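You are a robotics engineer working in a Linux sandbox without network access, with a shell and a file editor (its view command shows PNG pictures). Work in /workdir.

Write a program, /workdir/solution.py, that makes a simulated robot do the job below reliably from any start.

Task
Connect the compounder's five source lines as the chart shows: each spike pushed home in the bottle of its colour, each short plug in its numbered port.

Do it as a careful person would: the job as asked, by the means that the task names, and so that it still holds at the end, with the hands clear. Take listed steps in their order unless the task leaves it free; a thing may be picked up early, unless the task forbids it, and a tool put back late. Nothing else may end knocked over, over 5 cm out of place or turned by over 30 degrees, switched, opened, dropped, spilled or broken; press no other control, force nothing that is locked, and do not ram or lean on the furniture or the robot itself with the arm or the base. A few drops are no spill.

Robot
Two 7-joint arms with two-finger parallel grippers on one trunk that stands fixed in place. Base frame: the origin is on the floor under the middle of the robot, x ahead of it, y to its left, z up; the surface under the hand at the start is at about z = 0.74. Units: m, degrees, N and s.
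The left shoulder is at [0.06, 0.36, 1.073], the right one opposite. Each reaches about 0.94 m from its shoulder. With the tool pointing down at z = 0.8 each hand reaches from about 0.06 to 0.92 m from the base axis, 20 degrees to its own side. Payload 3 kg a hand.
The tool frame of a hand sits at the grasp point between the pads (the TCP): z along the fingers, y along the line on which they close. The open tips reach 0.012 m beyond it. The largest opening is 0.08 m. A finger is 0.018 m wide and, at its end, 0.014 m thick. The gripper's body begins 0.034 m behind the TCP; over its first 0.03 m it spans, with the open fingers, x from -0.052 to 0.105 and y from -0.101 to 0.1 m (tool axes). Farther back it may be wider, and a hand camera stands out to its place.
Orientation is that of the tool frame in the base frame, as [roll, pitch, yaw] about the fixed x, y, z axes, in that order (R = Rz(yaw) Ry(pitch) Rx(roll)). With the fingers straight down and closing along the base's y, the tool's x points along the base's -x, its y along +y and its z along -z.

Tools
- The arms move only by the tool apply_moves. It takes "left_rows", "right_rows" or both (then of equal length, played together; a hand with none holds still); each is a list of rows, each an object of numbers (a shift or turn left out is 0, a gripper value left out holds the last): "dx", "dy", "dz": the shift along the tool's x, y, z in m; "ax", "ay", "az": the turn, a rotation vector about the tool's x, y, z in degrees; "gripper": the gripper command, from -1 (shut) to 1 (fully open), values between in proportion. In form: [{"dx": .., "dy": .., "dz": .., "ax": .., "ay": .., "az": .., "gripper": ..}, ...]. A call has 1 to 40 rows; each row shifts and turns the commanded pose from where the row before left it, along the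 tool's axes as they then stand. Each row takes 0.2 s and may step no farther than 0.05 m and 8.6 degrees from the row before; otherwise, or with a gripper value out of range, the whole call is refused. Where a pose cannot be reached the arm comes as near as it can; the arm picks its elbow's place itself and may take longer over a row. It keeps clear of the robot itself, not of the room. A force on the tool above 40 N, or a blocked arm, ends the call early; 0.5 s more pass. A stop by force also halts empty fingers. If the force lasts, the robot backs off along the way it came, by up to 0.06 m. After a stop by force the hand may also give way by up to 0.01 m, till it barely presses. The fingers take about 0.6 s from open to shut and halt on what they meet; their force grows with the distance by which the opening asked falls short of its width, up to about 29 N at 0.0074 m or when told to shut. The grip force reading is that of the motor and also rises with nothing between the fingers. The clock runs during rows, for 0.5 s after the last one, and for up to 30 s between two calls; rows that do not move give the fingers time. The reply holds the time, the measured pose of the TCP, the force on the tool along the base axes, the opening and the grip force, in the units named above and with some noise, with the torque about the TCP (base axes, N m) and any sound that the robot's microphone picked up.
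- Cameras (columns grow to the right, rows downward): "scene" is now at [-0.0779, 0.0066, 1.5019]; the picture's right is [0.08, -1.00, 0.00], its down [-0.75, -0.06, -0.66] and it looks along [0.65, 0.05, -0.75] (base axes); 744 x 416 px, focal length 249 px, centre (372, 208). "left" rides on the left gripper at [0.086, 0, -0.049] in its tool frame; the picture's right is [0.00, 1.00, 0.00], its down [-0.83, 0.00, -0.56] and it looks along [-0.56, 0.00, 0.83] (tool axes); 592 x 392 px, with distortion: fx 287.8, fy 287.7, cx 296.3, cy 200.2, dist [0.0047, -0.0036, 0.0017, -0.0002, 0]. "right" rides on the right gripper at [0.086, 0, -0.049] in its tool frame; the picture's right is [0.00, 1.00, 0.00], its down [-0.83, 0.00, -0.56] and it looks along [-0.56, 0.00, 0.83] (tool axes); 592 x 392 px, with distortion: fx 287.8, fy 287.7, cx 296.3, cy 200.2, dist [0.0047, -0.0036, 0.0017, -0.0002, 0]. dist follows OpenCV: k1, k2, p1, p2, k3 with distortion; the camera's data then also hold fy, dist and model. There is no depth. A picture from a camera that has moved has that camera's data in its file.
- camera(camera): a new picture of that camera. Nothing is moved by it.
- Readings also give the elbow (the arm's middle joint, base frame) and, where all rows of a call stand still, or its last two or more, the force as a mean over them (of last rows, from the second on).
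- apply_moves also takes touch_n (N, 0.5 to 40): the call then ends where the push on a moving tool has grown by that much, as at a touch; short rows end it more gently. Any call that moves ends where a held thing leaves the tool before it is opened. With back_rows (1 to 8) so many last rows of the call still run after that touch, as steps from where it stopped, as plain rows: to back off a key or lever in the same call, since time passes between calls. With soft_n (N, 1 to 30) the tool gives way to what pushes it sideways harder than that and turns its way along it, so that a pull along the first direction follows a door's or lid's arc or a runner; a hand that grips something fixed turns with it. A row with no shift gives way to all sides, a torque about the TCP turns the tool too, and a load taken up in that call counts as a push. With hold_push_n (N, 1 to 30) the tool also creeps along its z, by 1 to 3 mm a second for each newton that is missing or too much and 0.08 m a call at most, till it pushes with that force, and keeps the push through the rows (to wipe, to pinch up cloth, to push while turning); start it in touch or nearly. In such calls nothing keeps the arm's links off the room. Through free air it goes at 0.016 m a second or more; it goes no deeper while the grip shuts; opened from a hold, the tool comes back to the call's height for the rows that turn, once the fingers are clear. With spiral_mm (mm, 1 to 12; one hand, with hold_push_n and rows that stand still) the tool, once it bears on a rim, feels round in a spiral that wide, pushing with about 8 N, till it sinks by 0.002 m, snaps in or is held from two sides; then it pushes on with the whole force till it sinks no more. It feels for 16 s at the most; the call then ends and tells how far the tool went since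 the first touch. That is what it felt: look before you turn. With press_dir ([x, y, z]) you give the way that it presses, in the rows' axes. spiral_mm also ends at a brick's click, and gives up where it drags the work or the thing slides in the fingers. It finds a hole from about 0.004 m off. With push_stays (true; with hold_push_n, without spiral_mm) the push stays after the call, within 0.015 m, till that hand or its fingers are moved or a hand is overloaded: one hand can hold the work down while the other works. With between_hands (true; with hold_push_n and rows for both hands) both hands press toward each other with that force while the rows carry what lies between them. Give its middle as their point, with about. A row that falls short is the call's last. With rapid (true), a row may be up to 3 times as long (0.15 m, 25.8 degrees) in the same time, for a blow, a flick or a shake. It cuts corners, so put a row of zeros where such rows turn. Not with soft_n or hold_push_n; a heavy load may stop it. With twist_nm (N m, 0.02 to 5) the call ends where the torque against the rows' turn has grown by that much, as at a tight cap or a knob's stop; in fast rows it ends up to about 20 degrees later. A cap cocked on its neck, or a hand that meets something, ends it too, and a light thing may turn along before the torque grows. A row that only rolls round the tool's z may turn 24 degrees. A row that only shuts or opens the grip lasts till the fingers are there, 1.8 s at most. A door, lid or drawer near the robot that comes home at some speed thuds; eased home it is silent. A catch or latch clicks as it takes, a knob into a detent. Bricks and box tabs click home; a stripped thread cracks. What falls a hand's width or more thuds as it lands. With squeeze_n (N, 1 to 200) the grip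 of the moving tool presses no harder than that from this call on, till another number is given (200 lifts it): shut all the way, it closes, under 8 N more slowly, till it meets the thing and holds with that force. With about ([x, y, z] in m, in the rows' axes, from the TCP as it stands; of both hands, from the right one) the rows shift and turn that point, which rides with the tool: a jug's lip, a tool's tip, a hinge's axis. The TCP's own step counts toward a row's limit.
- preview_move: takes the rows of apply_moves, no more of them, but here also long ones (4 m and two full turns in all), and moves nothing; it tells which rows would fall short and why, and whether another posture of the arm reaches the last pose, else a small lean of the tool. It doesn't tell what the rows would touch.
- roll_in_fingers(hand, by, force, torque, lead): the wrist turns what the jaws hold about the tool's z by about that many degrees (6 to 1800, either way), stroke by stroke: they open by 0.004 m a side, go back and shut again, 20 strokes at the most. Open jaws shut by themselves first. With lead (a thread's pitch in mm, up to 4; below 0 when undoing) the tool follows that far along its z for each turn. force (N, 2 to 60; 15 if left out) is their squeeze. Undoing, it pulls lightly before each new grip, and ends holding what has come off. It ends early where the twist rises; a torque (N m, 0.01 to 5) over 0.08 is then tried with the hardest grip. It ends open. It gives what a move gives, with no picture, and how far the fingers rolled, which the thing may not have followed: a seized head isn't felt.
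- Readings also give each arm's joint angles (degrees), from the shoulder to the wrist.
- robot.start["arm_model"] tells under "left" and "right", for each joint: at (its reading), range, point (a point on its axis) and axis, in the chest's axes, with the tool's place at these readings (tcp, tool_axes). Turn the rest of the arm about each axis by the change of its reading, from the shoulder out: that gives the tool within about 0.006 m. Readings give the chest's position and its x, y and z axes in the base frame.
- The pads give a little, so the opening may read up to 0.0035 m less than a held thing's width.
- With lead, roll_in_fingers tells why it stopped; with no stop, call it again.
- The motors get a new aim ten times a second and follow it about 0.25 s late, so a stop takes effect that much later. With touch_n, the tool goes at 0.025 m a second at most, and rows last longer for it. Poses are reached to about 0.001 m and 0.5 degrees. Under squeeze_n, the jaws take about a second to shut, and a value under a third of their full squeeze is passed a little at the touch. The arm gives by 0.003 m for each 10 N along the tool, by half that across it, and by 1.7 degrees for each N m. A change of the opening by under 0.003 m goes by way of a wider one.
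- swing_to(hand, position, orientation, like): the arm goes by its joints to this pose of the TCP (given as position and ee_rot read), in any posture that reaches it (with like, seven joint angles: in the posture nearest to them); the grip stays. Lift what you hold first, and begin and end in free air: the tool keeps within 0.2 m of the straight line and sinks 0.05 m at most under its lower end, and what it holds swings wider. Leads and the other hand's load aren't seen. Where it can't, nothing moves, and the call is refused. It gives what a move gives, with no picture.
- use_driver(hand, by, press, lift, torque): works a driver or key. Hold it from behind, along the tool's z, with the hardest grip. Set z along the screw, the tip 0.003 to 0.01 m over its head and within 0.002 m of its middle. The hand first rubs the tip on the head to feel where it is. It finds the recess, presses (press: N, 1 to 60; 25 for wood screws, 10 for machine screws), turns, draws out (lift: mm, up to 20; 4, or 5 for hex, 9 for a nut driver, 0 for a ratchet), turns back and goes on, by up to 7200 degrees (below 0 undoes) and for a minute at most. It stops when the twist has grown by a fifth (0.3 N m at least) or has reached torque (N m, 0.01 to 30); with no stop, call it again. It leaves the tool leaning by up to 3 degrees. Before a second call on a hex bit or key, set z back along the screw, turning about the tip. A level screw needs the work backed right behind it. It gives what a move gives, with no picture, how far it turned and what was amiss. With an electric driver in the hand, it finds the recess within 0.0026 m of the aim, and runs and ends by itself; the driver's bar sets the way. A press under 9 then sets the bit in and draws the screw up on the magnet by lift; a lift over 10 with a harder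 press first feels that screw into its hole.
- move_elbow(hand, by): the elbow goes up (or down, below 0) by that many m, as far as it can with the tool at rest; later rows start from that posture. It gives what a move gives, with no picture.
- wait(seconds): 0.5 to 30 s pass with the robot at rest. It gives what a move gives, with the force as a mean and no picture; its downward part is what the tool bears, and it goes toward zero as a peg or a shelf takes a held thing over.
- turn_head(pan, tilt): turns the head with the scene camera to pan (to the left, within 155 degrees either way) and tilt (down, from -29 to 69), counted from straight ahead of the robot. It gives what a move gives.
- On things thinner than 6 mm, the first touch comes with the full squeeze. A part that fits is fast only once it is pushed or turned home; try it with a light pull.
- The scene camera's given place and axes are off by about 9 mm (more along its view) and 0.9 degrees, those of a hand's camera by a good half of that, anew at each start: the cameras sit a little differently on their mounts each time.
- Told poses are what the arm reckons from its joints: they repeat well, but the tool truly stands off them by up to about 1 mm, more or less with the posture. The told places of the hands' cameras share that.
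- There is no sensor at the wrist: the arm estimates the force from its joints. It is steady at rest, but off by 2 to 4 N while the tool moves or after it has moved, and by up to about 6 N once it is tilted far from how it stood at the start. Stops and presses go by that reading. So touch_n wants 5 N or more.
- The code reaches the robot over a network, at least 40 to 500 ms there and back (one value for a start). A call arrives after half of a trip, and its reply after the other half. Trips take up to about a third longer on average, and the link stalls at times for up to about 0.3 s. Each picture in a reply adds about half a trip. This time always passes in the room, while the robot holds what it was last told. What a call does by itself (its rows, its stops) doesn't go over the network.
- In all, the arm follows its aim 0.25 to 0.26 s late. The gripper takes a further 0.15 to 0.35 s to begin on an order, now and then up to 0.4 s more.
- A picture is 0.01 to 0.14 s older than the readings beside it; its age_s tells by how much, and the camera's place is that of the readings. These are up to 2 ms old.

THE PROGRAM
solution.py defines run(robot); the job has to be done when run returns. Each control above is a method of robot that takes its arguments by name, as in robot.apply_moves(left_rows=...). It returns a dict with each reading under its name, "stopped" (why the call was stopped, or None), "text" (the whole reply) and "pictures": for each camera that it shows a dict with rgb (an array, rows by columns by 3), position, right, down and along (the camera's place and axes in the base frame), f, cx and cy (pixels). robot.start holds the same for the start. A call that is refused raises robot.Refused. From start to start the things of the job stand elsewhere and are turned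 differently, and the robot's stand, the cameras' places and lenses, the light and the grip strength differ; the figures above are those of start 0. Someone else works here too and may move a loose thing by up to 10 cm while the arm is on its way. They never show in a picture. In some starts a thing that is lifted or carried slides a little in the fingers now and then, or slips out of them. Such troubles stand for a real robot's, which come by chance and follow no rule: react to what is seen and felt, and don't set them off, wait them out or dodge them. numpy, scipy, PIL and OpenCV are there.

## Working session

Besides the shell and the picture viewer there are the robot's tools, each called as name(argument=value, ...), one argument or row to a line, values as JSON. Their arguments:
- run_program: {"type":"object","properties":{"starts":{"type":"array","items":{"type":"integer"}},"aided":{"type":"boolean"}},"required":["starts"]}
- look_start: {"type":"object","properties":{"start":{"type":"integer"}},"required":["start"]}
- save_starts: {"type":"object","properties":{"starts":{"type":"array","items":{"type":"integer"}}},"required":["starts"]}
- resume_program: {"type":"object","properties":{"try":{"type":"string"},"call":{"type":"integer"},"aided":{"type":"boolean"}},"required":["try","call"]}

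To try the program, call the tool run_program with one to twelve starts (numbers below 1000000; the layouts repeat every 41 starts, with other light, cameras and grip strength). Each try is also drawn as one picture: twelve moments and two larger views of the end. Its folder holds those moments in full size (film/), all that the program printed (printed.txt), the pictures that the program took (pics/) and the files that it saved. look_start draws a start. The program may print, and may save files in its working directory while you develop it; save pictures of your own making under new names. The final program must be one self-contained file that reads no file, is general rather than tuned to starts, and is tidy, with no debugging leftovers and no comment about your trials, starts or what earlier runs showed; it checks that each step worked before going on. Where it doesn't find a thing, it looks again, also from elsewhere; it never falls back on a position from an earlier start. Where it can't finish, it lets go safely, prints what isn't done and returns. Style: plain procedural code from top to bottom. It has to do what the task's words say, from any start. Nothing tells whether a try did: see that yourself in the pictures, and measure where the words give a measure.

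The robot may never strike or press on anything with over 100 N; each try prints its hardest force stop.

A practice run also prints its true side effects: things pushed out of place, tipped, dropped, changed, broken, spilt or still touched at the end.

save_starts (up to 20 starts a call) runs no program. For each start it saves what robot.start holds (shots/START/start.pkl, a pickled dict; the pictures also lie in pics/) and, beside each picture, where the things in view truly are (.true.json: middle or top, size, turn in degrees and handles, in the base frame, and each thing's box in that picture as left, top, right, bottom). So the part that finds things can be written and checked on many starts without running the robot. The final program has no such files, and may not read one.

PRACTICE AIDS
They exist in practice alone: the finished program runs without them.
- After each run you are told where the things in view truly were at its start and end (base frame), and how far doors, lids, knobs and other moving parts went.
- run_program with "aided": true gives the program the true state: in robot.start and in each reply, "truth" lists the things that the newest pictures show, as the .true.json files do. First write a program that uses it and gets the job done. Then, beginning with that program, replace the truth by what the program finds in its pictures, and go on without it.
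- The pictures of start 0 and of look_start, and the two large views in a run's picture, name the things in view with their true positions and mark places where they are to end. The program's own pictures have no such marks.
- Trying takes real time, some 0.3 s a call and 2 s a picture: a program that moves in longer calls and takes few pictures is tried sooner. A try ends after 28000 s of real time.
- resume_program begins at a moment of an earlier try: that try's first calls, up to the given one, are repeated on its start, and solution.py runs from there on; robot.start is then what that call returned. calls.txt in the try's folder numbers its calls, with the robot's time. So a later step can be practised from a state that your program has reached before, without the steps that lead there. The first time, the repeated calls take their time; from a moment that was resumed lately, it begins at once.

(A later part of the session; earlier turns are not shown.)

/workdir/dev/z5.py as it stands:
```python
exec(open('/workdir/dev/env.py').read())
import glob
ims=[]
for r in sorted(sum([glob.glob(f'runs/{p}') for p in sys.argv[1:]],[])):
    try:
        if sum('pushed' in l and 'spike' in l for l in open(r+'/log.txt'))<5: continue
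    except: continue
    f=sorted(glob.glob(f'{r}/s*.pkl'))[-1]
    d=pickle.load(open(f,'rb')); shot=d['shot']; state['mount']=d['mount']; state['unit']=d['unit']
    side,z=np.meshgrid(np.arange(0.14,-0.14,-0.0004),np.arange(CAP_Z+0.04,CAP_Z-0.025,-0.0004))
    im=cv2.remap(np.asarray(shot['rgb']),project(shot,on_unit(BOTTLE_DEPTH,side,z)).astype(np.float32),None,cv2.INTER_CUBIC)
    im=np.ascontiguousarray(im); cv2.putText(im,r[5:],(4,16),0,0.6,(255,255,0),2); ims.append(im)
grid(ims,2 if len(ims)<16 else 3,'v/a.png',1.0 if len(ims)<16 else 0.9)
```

run_program(
  starts=[31,32,33,34,35,36,37,38,39,40,61,62],
  aided=false,
)

```text
start 31: the program ran to its end; ended at 918 s after 388 calls; force stops 0; side effects: none; picture: runs/046_start31/film.png
truly, at the start (base frame, m): red source line middle [0.594, -0.288, 0.743]; red line spike middle [0.723, -0.265, 0.747], turned -90.0 degrees; red line plug middle [0.721, -0.309, 0.746], turned -90.0 degrees; yellow source line middle [0.476, 0.354, 0.743]; yellow line spike middle [0.606, 0.371, 0.747], turned -92.0 degrees; yellow line plug middle [0.602, 0.327, 0.746], turned -92.0 degrees; blue source line middle [0.576, -0.441, 0.743]; blue line spike middle [0.684, -0.367, 0.747], turned -65.0 degrees; blue line plug middle [0.7, -0.408, 0.746], turned -65.0 degrees; green source line middle [0.521, -0.126, 0.743]; green line spike middle [0.647, -0.163, 0.747], turned -116.0 degrees; green line plug middle [0.625, -0.202, 0.746], turned -116.0 degrees; purple source line middle [0.618, 0.206, 0.743]; purple line spike middle [0.727, 0.279, 0.747], turned -66.0 degrees; purple line plug middle [0.743, 0.238, 0.746], turned -66.0 degrees; phosphate bottle middle [0.734, -0.083, 0.814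], turned -100.0 degrees
truly, at the end (base frame, m): red source line middle [0.677, 0.126, 0.847]; red line spike middle [0.775, 0.141, 0.872], turned 93.0 degrees; red line plug middle [0.624, 0.052, 0.771], turned -100.0 degrees; yellow source line middle [0.702, 0.119, 0.836]; yellow line spike middle [0.765, 0.085, 0.872], turned 93.0 degrees; yellow line plug middle [0.644, 0.164, 0.772], turned -99.0 degrees; blue source line middle [0.658, 0.035, 0.834]; blue line spike middle [0.755, 0.029, 0.872], turned 25.0 degrees; blue line plug middle [0.604, -0.06, 0.772], turned -100.0 degrees; green source line middle [0.657, 0.004, 0.834]; green line spike middle [0.745, -0.027, 0.872], turned 143.0 degrees; green line plug middle [0.634, 0.108, 0.772], turned 81.0 degrees; purple source line middle [0.661, -0.089, 0.834]; purple line spike middle [0.734, -0.083, 0.872], turned 80.0 degrees; purple line plug middle [0.614, -0.004, 0.772], turned -100.0 degrees; pump drive middle [0.415, -0.84, 0.811], turned -90.0 degrees

start 32: the program ran to its end; ended at 948 s after 439 calls; force stops 0; side effects: none; picture: runs/046_start32/film.png
truly, at the start (base frame, m): red source line middle [0.711, -0.199, 0.743]; red line spike middle [0.834, -0.151, 0.747], turned -79.0 degrees; red line plug middle [0.84, -0.195, 0.746], turned -79.0 degrees; yellow source line middle [0.63, 0.425, 0.743]; yellow line spike middle [0.753, 0.471, 0.747], turned -79.0 degrees; yellow line plug middle [0.759, 0.428, 0.746], turned -79.0 degrees; blue source line middle [0.551, -0.311, 0.743]; blue line spike middle [0.667, -0.25, 0.747], turned -72.0 degrees; blue line plug middle [0.678, -0.292, 0.746], turned -72.0 degrees; green source line middle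 [0.63, -0.163, 0.743]; green line spike middle [0.749, -0.106, 0.747], turned -74.0 degrees; green line plug middle [0.758, -0.149, 0.746], turned -74.0 degrees; purple source line middle [0.576, 0.354, 0.743]; purple line spike middle [0.704, 0.384, 0.747], turned -87.0 degrees; purple line plug middle [0.704, 0.34, 0.746], turned -87.0 degrees; phosphate bottle middle [0.73, 0.009, 0.814], turned -87.0 degrees
truly, at the end (base frame, m): red source line middle [0.631, 0.198, 0.844]; red line spike middle [0.719, 0.237, 0.872], turned 112.0 degrees; red line plug middle [0.592, 0.117, 0.771], turned -88.0 degrees; yellow source line middle [0.618, 0.253, 0.883]; yellow line spike middle [0.723, 0.18, 0.872], turned -71.0 degrees; yellow line plug middle [0.586, 0.231, 0.772], turned 92.0 degrees; blue source line middle [0.637, 0.069, 0.851]; blue line spike middle [0.725, 0.123, 0.872], turned 107.0 degrees; blue line plug middle [0.598, 0.003, 0.771], turned -87.0 degrees; green source line middle [0.626, 0.086, 0.841]; green line spike middle [0.727, 0.066, 0.872], turned -112.0 degrees; green line plug middle [0.59, 0.174, 0.771], turned 93.0 degrees; purple source line middle [0.649, -0.016, 0.833]; purple line spike middle [0.73, 0.009, 0.872], turned 79.0 degrees; purple line plug middle [0.595, 0.06, 0.772], turned -87.0 degrees; pump drive middle [0.415, -0.74, 0.811], turned -90.0 degrees
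Setback: the left hand was stopped on its way.

start 33: the program ran to its end; ended at 999 s after 403 calls; force stops 0; side effects: none; picture: runs/046_start33/film.png
truly, at the start (base frame, m): red source line middle [0.8, -0.246, 0.743]; red line spike middle [0.898, -0.158, 0.747], turned -58.0 degrees; red line plug middle [0.919, -0.197, 0.746], turned -58.0 degrees; yellow source line middle [0.772, 0.367, 0.745]; yellow line spike middle [0.89, 0.421, 0.747], turned -74.0 degrees; yellow line plug middle [0.899, 0.378, 0.746], turned -74.0 degrees; blue source line middle [0.594, -0.356, 0.743]; blue line spike middle [0.699, -0.277, 0.747], turned -63.0 degrees; blue line plug middle [0.716, -0.317, 0.746], turned -63.0 degrees; green source line middle [0.702, -0.103, 0.743]; green line spike middle [0.833, -0.091, 0.747], turned -95.0 degrees; green line plug middle [0.827, -0.135, 0.746], turned -95.0 degrees; purple source line middle [0.651, 0.405, 0.743]; purple line spike middle [0.781, 0.384, 0.747], turned -109.0 degrees; purple line plug middle [0.764, 0.343, 0.746], turned -109.0 degrees; nutrition compounder middle [0.763, 0.126, 0.771], turned -96.0 degrees
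truly, at the end (base frame, m): red source line middle [0.719, 0.217, 0.845]; red line spike middle [0.818, 0.235, 0.872], turned 98.0 degrees; red line plug middle [0.675, 0.135, 0.771], turned -96.0 degrees; yellow source line middle [0.746, 0.186, 0.832]; yellow line spike middle [0.813, 0.179, 0.872], turned 96.0 degrees; yellow line plug middle [0.686, 0.248, 0.772], turned -95.0 degrees; blue source line middle [0.71, 0.09, 0.848]; blue line spike middle [0.807, 0.122, 0.872], turned 92.0 degrees; blue line plug middle [0.664, 0.022, 0.771], turned -96.0 degrees; green source line middle [0.712, 0.091, 0.829]; green line spike middle [0.802, 0.065, 0.872], turned 143.0 degrees; green line plug middle [0.681, 0.192, 0.772], turned 85.0 degrees; purple source line middle [0.714, -0.004, 0.834]; purple line spike middle [0.796, 0.008, 0.872], turned 79.0 degrees; purple line plug middle [0.669, 0.078, 0.772], turned -95.0 degrees; pump drive middle [0.465, -0.74, 0.811], turned -90.0 degrees

start 34: the program ran to its end; ended at 1285 s after 593 calls; force stops 0; side effects: none; picture: runs/046_start34/film.png
truly, at the start (base frame, m): red source line middle [0.623, -0.218, 0.743]; red line spike middle [0.747, -0.26, 0.747], turned -119.0 degrees; red line plug middle [0.724, -0.298, 0.746], turned -119.0 degrees; yellow source line middle [0.511, 0.355, 0.743]; yellow line spike middle [0.64, 0.334, 0.747], turned -109.0 degrees; yellow line plug middle [0.624, 0.293, 0.746], turned -109.0 degrees; blue source line middle [0.485, -0.358, 0.743]; blue line spike middle [0.616, -0.368, 0.747], turned -104.0 degrees; blue line plug middle [0.603, -0.41, 0.746], turned -104.0 degrees; green source line middle [0.68, -0.12, 0.743]; green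 line spike middle [0.812, -0.122, 0.747], turned -101.0 degrees; green line plug middle [0.801, -0.165, 0.746], turned -101.0 degrees; purple source line middle [0.581, 0.244, 0.743]; purple line spike middle [0.711, 0.267, 0.747], turned -89.0 degrees; purple line plug middle [0.709, 0.223, 0.746], turned -89.0 degrees; potassium bottle middle [0.657, 0.155, 0.814], turned -78.0 degrees
truly, at the end (base frame, m): red source line middle [0.579, 0.121, 0.828]; red line spike middle [0.659, 0.155, 0.872], turned 49.0 degrees; red line plug middle [0.561, 0.009, 0.772], turned -74.0 degrees; yellow source line middle [0.556, 0.083, 0.856]; yellow line spike middle [0.673, 0.099, 0.872], turned -81.0 degrees; yellow line plug middle [0.531, 0.118, 0.772], turned 106.0 degrees; blue source line middle [0.636, -0.031, 0.839]; blue line spike middle [0.689, 0.044, 0.873], turned -165.0 degrees; blue line plug middle [0.592, -0.101, 0.772], turned -74.0 degrees; green source line middle [0.685, -0.151, 0.743]; green line spike middle [0.812, -0.122, 0.747], turned -101.0 degrees; green line plug middle [0.719, -0.315, 0.746], turned -169.0 degrees; purple source line middle [0.643, -0.044, 0.848]; purple line spike middle [0.719, -0.065, 0.873], turned -95.0 degrees; purple line plug middle [0.577, -0.046, 0.772], turned 106.0 degrees; pump drive middle [0.415, -0.84, 0.811], turned -90.0 degrees
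Setback: the fingers did not close on the red cable.
Setback: the green line is held fast.
Setback: the green line is held fast.
Setback: the green line is held fast.
Setback: the green line is held fast.
Setback: the green line is held fast.
Setback: the green line is held fast.
Setback: the green line is held fast.
Setback: the green line is held fast.
Setback: the green line is held fast.
Not done: the green plug is not seated.
Not done: the green spike is not seated.

start 35: the program ran to its end; ended at 976 s after 388 calls; force stops 0; side effects: none; picture: runs/046_start35/film.png
truly, at the start (base frame, m): red source line middle [0.672, -0.069, 0.743]; red line spike middle [0.803, -0.068, 0.747], turned -100.0 degrees; red line plug middle [0.793, -0.111, 0.746], turned -101.0 degrees; yellow source line middle [0.551, 0.485, 0.743]; yellow line spike middle [0.682, 0.493, 0.747], turned -96.0 degrees; yellow line plug middle [0.674, 0.449, 0.746], turned -96.0 degrees; blue source line middle [0.66, -0.142, 0.744]; blue line spike middle [0.788, -0.162, 0.747], turned -106.0 degrees; blue line plug middle [0.775, -0.202, 0.746], turned -108.0 degrees; green source line middle [0.601, -0.081, 0.744]; green line spike middle [0.736, -0.08, 0.747], turned -96.0 degrees; green line plug middle [0.72, -0.108, 0.747], turned -88.0 degrees; purple source line middle [0.494, 0.386, 0.743]; purple line spike middle [0.624, 0.364, 0.747], turned -109.0 degrees; purple line plug middle [0.607, 0.324, 0.746], turned -109.0 degrees; phosphate bottle middle [0.701, 0.013, 0.814], turned -96.0 degrees
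truly, at the end (base frame, m): red source line middle [0.651, 0.226, 0.833]; red line spike middle [0.726, 0.24, 0.872], turned -89.0 degrees; red line plug middle [0.581, 0.141, 0.771], turned 83.0 degrees; yellow source line middle [0.644, 0.189, 0.834]; yellow line spike middle [0.719, 0.183, 0.872], turned 89.0 degrees; yellow line plug middle [0.594, 0.254, 0.772], turned -96.0 degrees; blue source line middle [0.627, 0.082, 0.85]; blue line spike middle [0.713, 0.127, 0.872], turned 89.0 degrees; blue line plug middle [0.57, 0.027, 0.771], turned -96.0 degrees; green source line middle [0.633, 0.1, 0.833]; green line spike middle [0.708, 0.07, 0.872], turned 84.0 degrees; green line plug middle [0.587, 0.197, 0.772], turned -95.0 degrees; purple source line middle [0.62, 0.002, 0.833]; purple line spike middle [0.701, 0.014, 0.872], turned 85.0 degrees; purple line plug middle [0.575, 0.084, 0.772], turned -95.0 degrees; pump drive middle [0.415, -0.74, 0.811], turned -90.0 degrees

start 36: the program ran to its end; ended at 1255 s after 595 calls; force stops 1, the hardest at 43 N; side effects: none; picture: runs/046_start36/film.png
truly, at the start (base frame, m): red source line middle [0.69, -0.359, 0.744]; red line spike middle [0.818, -0.325, 0.747], turned -88.0 degrees; red line plug middle [0.817, -0.369, 0.746], turned -88.0 degrees; yellow source line middle [0.597, 0.348, 0.743]; yellow line spike middle [0.715, 0.291, 0.747], turned -126.0 degrees; yellow line plug middle [0.687, 0.256, 0.746], turned -126.0 degrees; blue source line middle [0.548, -0.413, 0.743]; blue line spike middle [0.673, -0.374, 0.747], turned -82.0 degrees; blue line plug middle [0.677, -0.418, 0.746], turned -82.0 degrees; green source line middle [0.599, -0.231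, 0.743]; green line spike middle [0.725, -0.271, 0.747], turned -117.0 degrees; green line plug middle [0.702, -0.309, 0.746], turned -117.0 degrees; purple source line middle [0.621, 0.166, 0.743]; purple line spike middle [0.746, 0.208, 0.747], turned -81.0 degrees; purple line plug middle [0.75, 0.164, 0.746], turned -81.0 degrees; potassium bottle middle [0.738, 0.06, 0.814], turned -83.0 degrees
truly, at the end (base frame, m): red source line middle [0.637, 0.016, 0.842]; red line spike middle [0.738, 0.06, 0.872], turned 70.0 degrees; yellow source line middle [0.674, -0.015, 0.838]; yellow line spike middle [0.744, 0.003, 0.872], turned 126.0 degrees; yellow line plug middle [0.607, 0.044, 0.771], turned -83.0 degrees; blue source line middle [0.653, -0.093, 0.836]; blue line spike middle [0.752, -0.053, 0.872], turned 110.0 degrees; blue line plug middle [0.633, -0.182, 0.772], turned -84.0 degrees; green source line middle [0.666, -0.114, 0.829]; green line spike middle [0.758, -0.11, 0.872], turned 90.0 degrees; green line plug middle [0.613, -0.012, 0.771], turned -83.0 degrees; purple source line middle [0.689, -0.198, 0.824]; purple line spike middle [0.765, -0.167, 0.872], turned 90.0 degrees; rotor disc middle [0.435, -0.702, 0.744], turned -80.0 degrees; pump rotor middle [0.455, -0.792, 0.759], turned -70.0 degrees; pump roller middle [0.365, -0.738, 0.75], turned 90.0 degrees
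Setback: the yellow line cannot be taken where it lies.
Setback: the yellow line cannot be taken where it lies.
Setback: the right hand was stopped on its way.

start 37: the program ran to its end; ended at 1458 s after 699 calls; force stops 0; side effects: none; picture: runs/046_start37/film.png
truly, at the start (base frame, m): red source line middle [0.482, -0.286, 0.743]; red line spike middle [0.613, -0.291, 0.747], turned -102.0 degrees; red line plug middle [0.602, -0.333, 0.746], turned -102.0 degrees; yellow source line middle [0.619, 0.259, 0.743]; yellow line spike middle [0.712, 0.352, 0.747], turned -55.0 degrees; yellow line plug middle [0.735, 0.314, 0.746], turned -55.0 degrees; blue source line middle [0.607, -0.363, 0.743]; blue line spike middle [0.738, -0.388, 0.747], turned -124.0 degrees; blue line plug middle [0.711, -0.423, 0.746], turned -124.0 degrees; green source line middle [0.617, -0.229, 0.743]; green line spike middle [0.748, -0.24, 0.747], turned -105.0 degrees; green line plug middle [0.735, -0.282, 0.746], turned -105.0 degrees; purple source line middle [0.607, 0.172, 0.744]; purple line spike middle [0.72, 0.221, 0.747], turned -61.0 degrees; purple line plug middle [0.738, 0.181, 0.746], turned -61.0 degrees; potassium bottle middle [0.743, 0.107, 0.814], turned -92.0 degrees
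truly, at the end (base frame, m): red source line middle [0.66, 0.099, 0.826]; red line spike middle [0.743, 0.108, 0.872], turned -92.0 degrees; red line plug middle [0.605, 0.0, 0.771], turned -97.0 degrees; yellow source line middle [0.659, 0.04, 0.847]; yellow line spike middle [0.74, 0.051, 0.872], turned 54.0 degrees; yellow line plug middle [0.61, 0.112, 0.772], turned -92.0 degrees; blue source line middle [0.634, -0.03, 0.833]; blue line spike middle [0.738, -0.006, 0.872], turned 60.0 degrees; blue line plug middle [0.602, -0.115, 0.771], turned -93.0 degrees; green source line middle [0.663, -0.039, 0.84]; green line spike middle [0.736, -0.063, 0.872], turned -63.0 degrees; green line plug middle [0.607, 0.055, 0.772], turned -66.0 degrees; purple source line middle [0.66, -0.123, 0.843]; purple line spike middle [0.735, -0.12, 0.875], turned -129.0 degrees; pump rotor middle [0.455, -0.742, 0.759], turned -70.0 degrees; pump roller middle [0.365, -0.75, 0.75], turned 90.0 degrees
Setback: the green spike has turned in the fingers.
Setback: there is no free place for the green line.
Setback: the right hand was stopped on its way.
Setback: the green plug did not go in.
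Setback: the green cable cannot be pinched where it lies.
Setback: the green cable cannot be pinched where it lies.

start 38: the program ran to its end; ended at 1268 s after 539 calls; force stops 0; side effects: none; picture: runs/046_start38/film.png
truly, at the start (base frame, m): red source line middle [0.757, -0.124, 0.764]; red line spike middle [0.831, -0.2, 0.747], turned -119.0 degrees; red line plug middle [0.807, -0.237, 0.746], turned -119.0 degrees; yellow source line middle [0.64, 0.394, 0.743]; yellow line spike middle [0.76, 0.447, 0.747], turned -76.0 degrees; yellow line plug middle [0.768, 0.403, 0.746], turned -76.0 degrees; blue source line middle [0.652, -0.359, 0.743]; blue line spike middle [0.765, -0.292, 0.747], turned -69.0 degrees; blue line plug middle [0.778, -0.334, 0.746], turned -69.0 degrees; green source line middle [0.638, -0.18, 0.743]; green line spike middle [0.766, -0.149, 0.747], turned -87.0 degrees; green line plug middle [0.766, -0.194, 0.746], turned -87.0 degrees; purple source line middle [0.561, 0.29, 0.743]; purple line spike middle [0.687, 0.327, 0.747], turned -83.0 degrees; purple line plug middle [0.689, 0.283, 0.746], turned -83.0 degrees; phosphate bottle middle [0.722, -0.038, 0.814], turned -100.0 degrees
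truly, at the end (base frame, m): red source line middle [0.679, 0.185, 0.836]; red line spike middle [0.762, 0.187, 0.872], turned 72.0 degrees; red line plug middle [0.61, 0.098, 0.771], turned -101.0 degrees; yellow source line middle [0.676, 0.221, 0.868]; yellow line spike middle [0.752, 0.13, 0.872], turned -68.0 degrees; yellow line plug middle [0.631, 0.21, 0.771], turned 80.0 degrees; blue source line middle [0.646, 0.077, 0.836]; blue line spike middle [0.742, 0.075, 0.872], turned -87.0 degrees; blue line plug middle [0.592, -0.015, 0.772], turned -100.0 degrees; green source line middle [0.676, 0.071, 0.833]; green line spike middle [0.732, 0.018, 0.872], turned 79.0 degrees; green line plug middle [0.62, 0.153, 0.772], turned -99.0 degrees; purple source line middle [0.642, -0.045, 0.833]; purple line spike middle [0.723, -0.038, 0.872], turned 81.0 degrees; purple line plug middle [0.602, 0.041, 0.772], turned -100.0 degrees; pump drive middle [0.415, -0.79, 0.811], turned -90.0 degrees
Setback: the left hand was stopped on its way.
Setback: the red line cannot be taken where it lies.
Setback: the red line cannot be taken where it lies.
Setback: the red line cannot be taken where it lies.
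Setback: the red line cannot be taken where it lies.

start 39: the program ran to its end; ended at 988 s after 444 calls; force stops 0; side effects: none; picture: runs/046_start39/film.png
truly, at the start (base frame, m): red source line middle [0.648, -0.198, 0.743]; red line spike middle [0.768, -0.145, 0.747], turned -76.0 degrees; red line plug middle [0.777, -0.188, 0.746], turned -76.0 degrees; yellow source line middle [0.696, 0.439, 0.743]; yellow line spike middle [0.82, 0.481, 0.747], turned -81.0 degrees; yellow line plug middle [0.825, 0.437, 0.746], turned -81.0 degrees; blue source line middle [0.503, -0.303, 0.743]; blue line spike middle [0.626, -0.258, 0.747], turned -80.0 degrees; blue line plug middle [0.632, -0.302, 0.746], turned -80.0 degrees; green source line middle [0.566, -0.086, 0.743]; green line spike middle [0.695, -0.059, 0.747], turned -88.0 degrees; green line plug middle [0.694, -0.103, 0.746], turned -88.0 degrees; purple source line middle [0.622, 0.367, 0.743]; purple line spike middle [0.753, 0.37, 0.747], turned -98.0 degrees; purple line plug middle [0.744, 0.327, 0.746], turned -98.0 degrees; potassium bottle middle [0.689, 0.258, 0.814], turned -81.0 degrees
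truly, at the end (base frame, m): red source line middle [0.594, 0.205, 0.848]; red line spike middle [0.69, 0.258, 0.872], turned 101.0 degrees; red line plug middle [0.577, 0.125, 0.771], turned -81.0 degrees; yellow source line middle [0.593, 0.187, 0.844]; yellow line spike middle [0.699, 0.202, 0.872], turned -85.0 degrees; yellow line plug middle [0.558, 0.237, 0.771], turned 100.0 degrees; blue source line middle [0.617, 0.094, 0.846]; blue line spike middle [0.707, 0.146, 0.872], turned 99.0 degrees; blue line plug middle [0.595, 0.012, 0.771], turned -81.0 degrees; green source line middle [0.632, 0.096, 0.836]; green line spike middle [0.717, 0.09, 0.874], turned 99.0 degrees; green line plug middle [0.567, 0.181, 0.772], turned -80.0 degrees; purple source line middle [0.66, 0.015, 0.834]; purple line spike middle [0.726, 0.033, 0.872], turned 99.0 degrees; purple line plug middle [0.586, 0.068, 0.772], turned -81.0 degrees; pump drive middle [0.415, -0.74, 0.811], turned -90.0 degrees
Setback: there is no free place for the purple line.

start 40: the program ran to its end; ended at 1262 s after 561 calls; force stops 2, the hardest at 40 N; side effects: none; picture: runs/046_start40/film.png
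truly, at the start (base frame, m): red source line middle [0.718, -0.185, 0.743]; red line spike middle [0.847, -0.161, 0.747], turned -89.0 degrees; red line plug middle [0.845, -0.205, 0.746], turned -89.0 degrees; yellow source line middle [0.715, 0.451, 0.743]; yellow line spike middle [0.844, 0.426, 0.747], turned -111.0 degrees; yellow line plug middle [0.826, 0.385, 0.746], turned -111.0 degrees; blue source line middle [0.592, -0.29, 0.743]; blue line spike middle [0.709, -0.349, 0.747], turned -127.0 degrees; blue line plug middle [0.68, -0.383, 0.746], turned -127.0 degrees; green source line middle [0.579, -0.144, 0.743]; green line spike middle [0.709, -0.121, 0.747], turned -90.0 degrees; green line plug middle [0.706, -0.167, 0.747], turned -92.0 degrees; purple source line middle [0.575, 0.364, 0.743]; purple line spike middle [0.699, 0.321, 0.747], turned -119.0 degrees; purple line plug middle [0.676, 0.283, 0.746], turned -119.0 degrees; phosphate bottle middle [0.722, -0.045, 0.814], turned -99.0 degrees
truly, at the end (base frame, m): red source line middle [0.662, 0.166, 0.844]; red line spike middle [0.758, 0.18, 0.872], turned 92.0 degrees; red line plug middle [0.609, 0.088, 0.771], turned -99.0 degrees; yellow source line middle [0.674, 0.143, 0.836]; yellow line spike middle [0.748, 0.124, 0.872], turned 120.0 degrees; yellow line plug middle [0.626, 0.201, 0.771], turned -99.0 degrees; blue source line middle [0.643, 0.038, 0.851]; blue line spike middle [0.74, 0.068, 0.872], turned 88.0 degrees; blue line plug middle [0.591, -0.024, 0.771], turned -99.0 degrees; green source line middle [0.637, 0.053, 0.839]; green line spike middle [0.731, 0.011, 0.872], turned -94.0 degrees; green line plug middle [0.617, 0.144, 0.771], turned 82.0 degrees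; purple source line middle [0.64, -0.051, 0.833]; purple line spike middle [0.722, -0.045, 0.872], turned 81.0 degrees; purple line plug middle [0.6, 0.032, 0.772], turned -99.0 degrees; pump drive middle [0.415, -0.79, 0.811], turned -90.0 degrees
Setback: there is no free place for the yellow line.
Setback: there is no free place for the yellow line.

start 61: the program ran to its end; ended at 1074 s after 519 calls; force stops 0; side effects: none; picture: runs/046_start61/film.png
truly, at the start (base frame, m): red source line middle [0.745, -0.325, 0.748]; red line spike middle [0.828, -0.226, 0.747], turned -51.0 degrees; red line plug middle [0.854, -0.261, 0.746], turned -51.0 degrees; yellow source line middle [0.525, 0.304, 0.743]; yellow line spike middle [0.657, 0.3, 0.747], turned -102.0 degrees; yellow line plug middle [0.645, 0.257, 0.746], turned -102.0 degrees; blue source line middle [0.627, -0.331, 0.744]; blue line spike middle [0.758, -0.323, 0.747], turned -96.0 degrees; blue line plug middle [0.75, -0.369, 0.746], turned -98.0 degrees; green source line middle [0.578, -0.294, 0.744]; green line spike middle [0.688, -0.219, 0.747], turned -61.0 degrees; green line plug middle [0.7, -0.259, 0.746], turned -69.0 degrees; purple source line middle [0.609, 0.164, 0.743]; purple line spike middle [0.726, 0.224, 0.747], turned -73.0 degrees; purple line plug middle [0.737, 0.181, 0.746], turned -73.0 degrees; potassium bottle middle [0.702, 0.106, 0.814], turned -81.0 degrees
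truly, at the end (base frame, m): red source line middle [0.624, 0.078, 0.826]; red line spike middle [0.702, 0.106, 0.872], turned -80.0 degrees; red line plug middle [0.589, -0.028, 0.771], turned -81.0 degrees; yellow source line middle [0.639, 0.088, 0.842]; yellow line spike middle [0.711, 0.05, 0.872], turned 99.0 degrees; yellow line plug middle [0.571, 0.085, 0.772], turned -81.0 degrees; blue source line middle [0.623, -0.053, 0.842]; blue line spike middle [0.72, -0.007, 0.872], turned 100.0 degrees; blue line plug middle [0.608, -0.14, 0.772], turned -81.0 degrees; green source line middle [0.638, -0.067, 0.833]; green line spike middle [0.73, -0.063, 0.872], turned 32.0 degrees; green line plug middle [0.58, 0.028, 0.772], turned 100.0 degrees; purple source line middle [0.666, -0.078, 0.846]; purple line spike middle [0.739, -0.119, 0.872], turned -88.0 degrees; purple line plug middle [0.599, -0.084, 0.772], turned 100.0 degrees; pump rotor middle [0.455, -0.742, 0.759], turned -70.0 degrees
Setback: the purple line cannot be taken where it lies.

start 62: the program ran to its end; ended at 1013 s after 428 calls; force stops 0; side effects: none; picture: runs/046_start62/film.png
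truly, at the start (base frame, m): red source line middle [0.762, -0.202, 0.743]; red line spike middle [0.886, -0.156, 0.747], turned -80.0 degrees; red line plug middle [0.891, -0.2, 0.746], turned -80.0 degrees; yellow source line middle [0.633, 0.446, 0.743]; yellow line spike middle [0.76, 0.478, 0.747], turned -86.0 degrees; yellow line plug middle [0.761, 0.434, 0.746], turned -86.0 degrees; blue source line middle [0.63, -0.371, 0.743]; blue line spike middle [0.737, -0.296, 0.747], turned -65.0 degrees; blue line plug middle [0.754, -0.337, 0.746], turned -65.0 degrees; green source line middle [0.702, -0.156, 0.743]; green line spike middle [0.805, -0.074, 0.747], turned -62.0 degrees; green line plug middle [0.823, -0.114, 0.746], turned -62.0 degrees; purple source line middle [0.715, 0.381, 0.743]; purple line spike middle [0.845, 0.404, 0.747], turned -90.0 degrees; purple line plug middle [0.843, 0.36, 0.746], turned -90.0 degrees; phosphate bottle middle [0.796, 0.019, 0.814], turned -92.0 degrees
truly, at the end (base frame, m): red source line middle [0.733, 0.171, 0.852]; red line spike middle [0.803, 0.247, 0.872], turned 39.0 degrees; red line plug middle [0.667, 0.138, 0.772], turned -92.0 degrees; yellow source line middle [0.701, 0.212, 0.841]; yellow line spike middle [0.801, 0.19, 0.874], turned -111.0 degrees; yellow line plug middle [0.671, 0.252, 0.772], turned -92.0 degrees; blue source line middle [0.704, 0.123, 0.841]; blue line spike middle [0.801, 0.133, 0.872], turned -85.0 degrees; blue line plug middle [0.663, 0.024, 0.772], turned -92.0 degrees; green source line middle [0.69, 0.112, 0.843]; green line spike middle [0.798, 0.076, 0.872], turned -85.0 degrees; green line plug middle [0.669, 0.195, 0.771], turned 88.0 degrees; purple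 source line middle [0.716, 0.0, 0.833]; purple line spike middle [0.796, 0.019, 0.872], turned 87.0 degrees; purple line plug middle [0.665, 0.081, 0.771], turned -92.0 degrees; pump drive middle [0.515, -0.74, 0.811], turned -90.0 degrees
Setback: there is no free place for the green line.
```

```bash
cd /workdir; cp -r src dev/src_v7; python dev/z5.py '046*'; for r in runs/046*; do echo $r $(grep -e 'grasp.*risk' -e 'pushed.*spike' $r/log.txt | awk '/grasp/{h=substr($3,1,1) $NF} /pushed/{print $3 ":" h}'); done; grep -c pop runs/046*/log.txt | tr '\n' ' '
```

```text
runs/046_start31 purple:r0.0 red:l0.0 green:r0.0 yellow:l0.0 blue:l0.0
runs/046_start32 purple:r0.0 red:l0.0 green:r0.0 yellow:l0.0 blue:l0.0
runs/046_start33 purple:r0.0 red:l0.0 green:r0.0 yellow:l0.0 blue:l0.0
runs/046_start34 red:l0.0 purple:r0.0 yellow:l0.0 blue:l0.0
runs/046_start35 purple:r0.0 red:l0.0 yellow:l0.0 green:r0.0 blue:l0.0
runs/046_start36 purple:r0.0 yellow:r1.0 green:r0.0 red:r0.0 blue:r0.0
runs/046_start37 purple:r0.0 red:l0.0 yellow:r1.0 blue:r0.0 green:r0.0
runs/046_start38 red:l0.0 yellow:l0.0 purple:r0.0 green:r0.0 blue:l0.0
runs/046_start39 green:r0.0 yellow:l0.0 purple:r0.0 red:l0.0 blue:l0.0
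runs/046_start40 red:l0.0 purple:r0.0 green:r0.0 blue:l0.0 yellow:l0.0
runs/046_start61 purple:r0.0 red:l0.0 green:r0.0 yellow:l0.0 blue:l0.0
runs/046_start62 purple:r0.0 red:l0.0 yellow:l0.0 blue:l0.0 green:l0.0
runs/046_start31/log.txt:0 runs/046_start32/log.txt:0 runs/046_start33/log.txt:0 runs/046_start34/log.txt:0 runs/046_start35/log.txt:0 runs/046_start36/log.txt:1 runs/046_start37/log.txt:1 runs/046_start38/log.txt:0 runs/046_start39/log.txt:0 runs/046_start40/log.txt:1 runs/046_start61/log.txt:0 runs/046_start62/log.txt:0 
```

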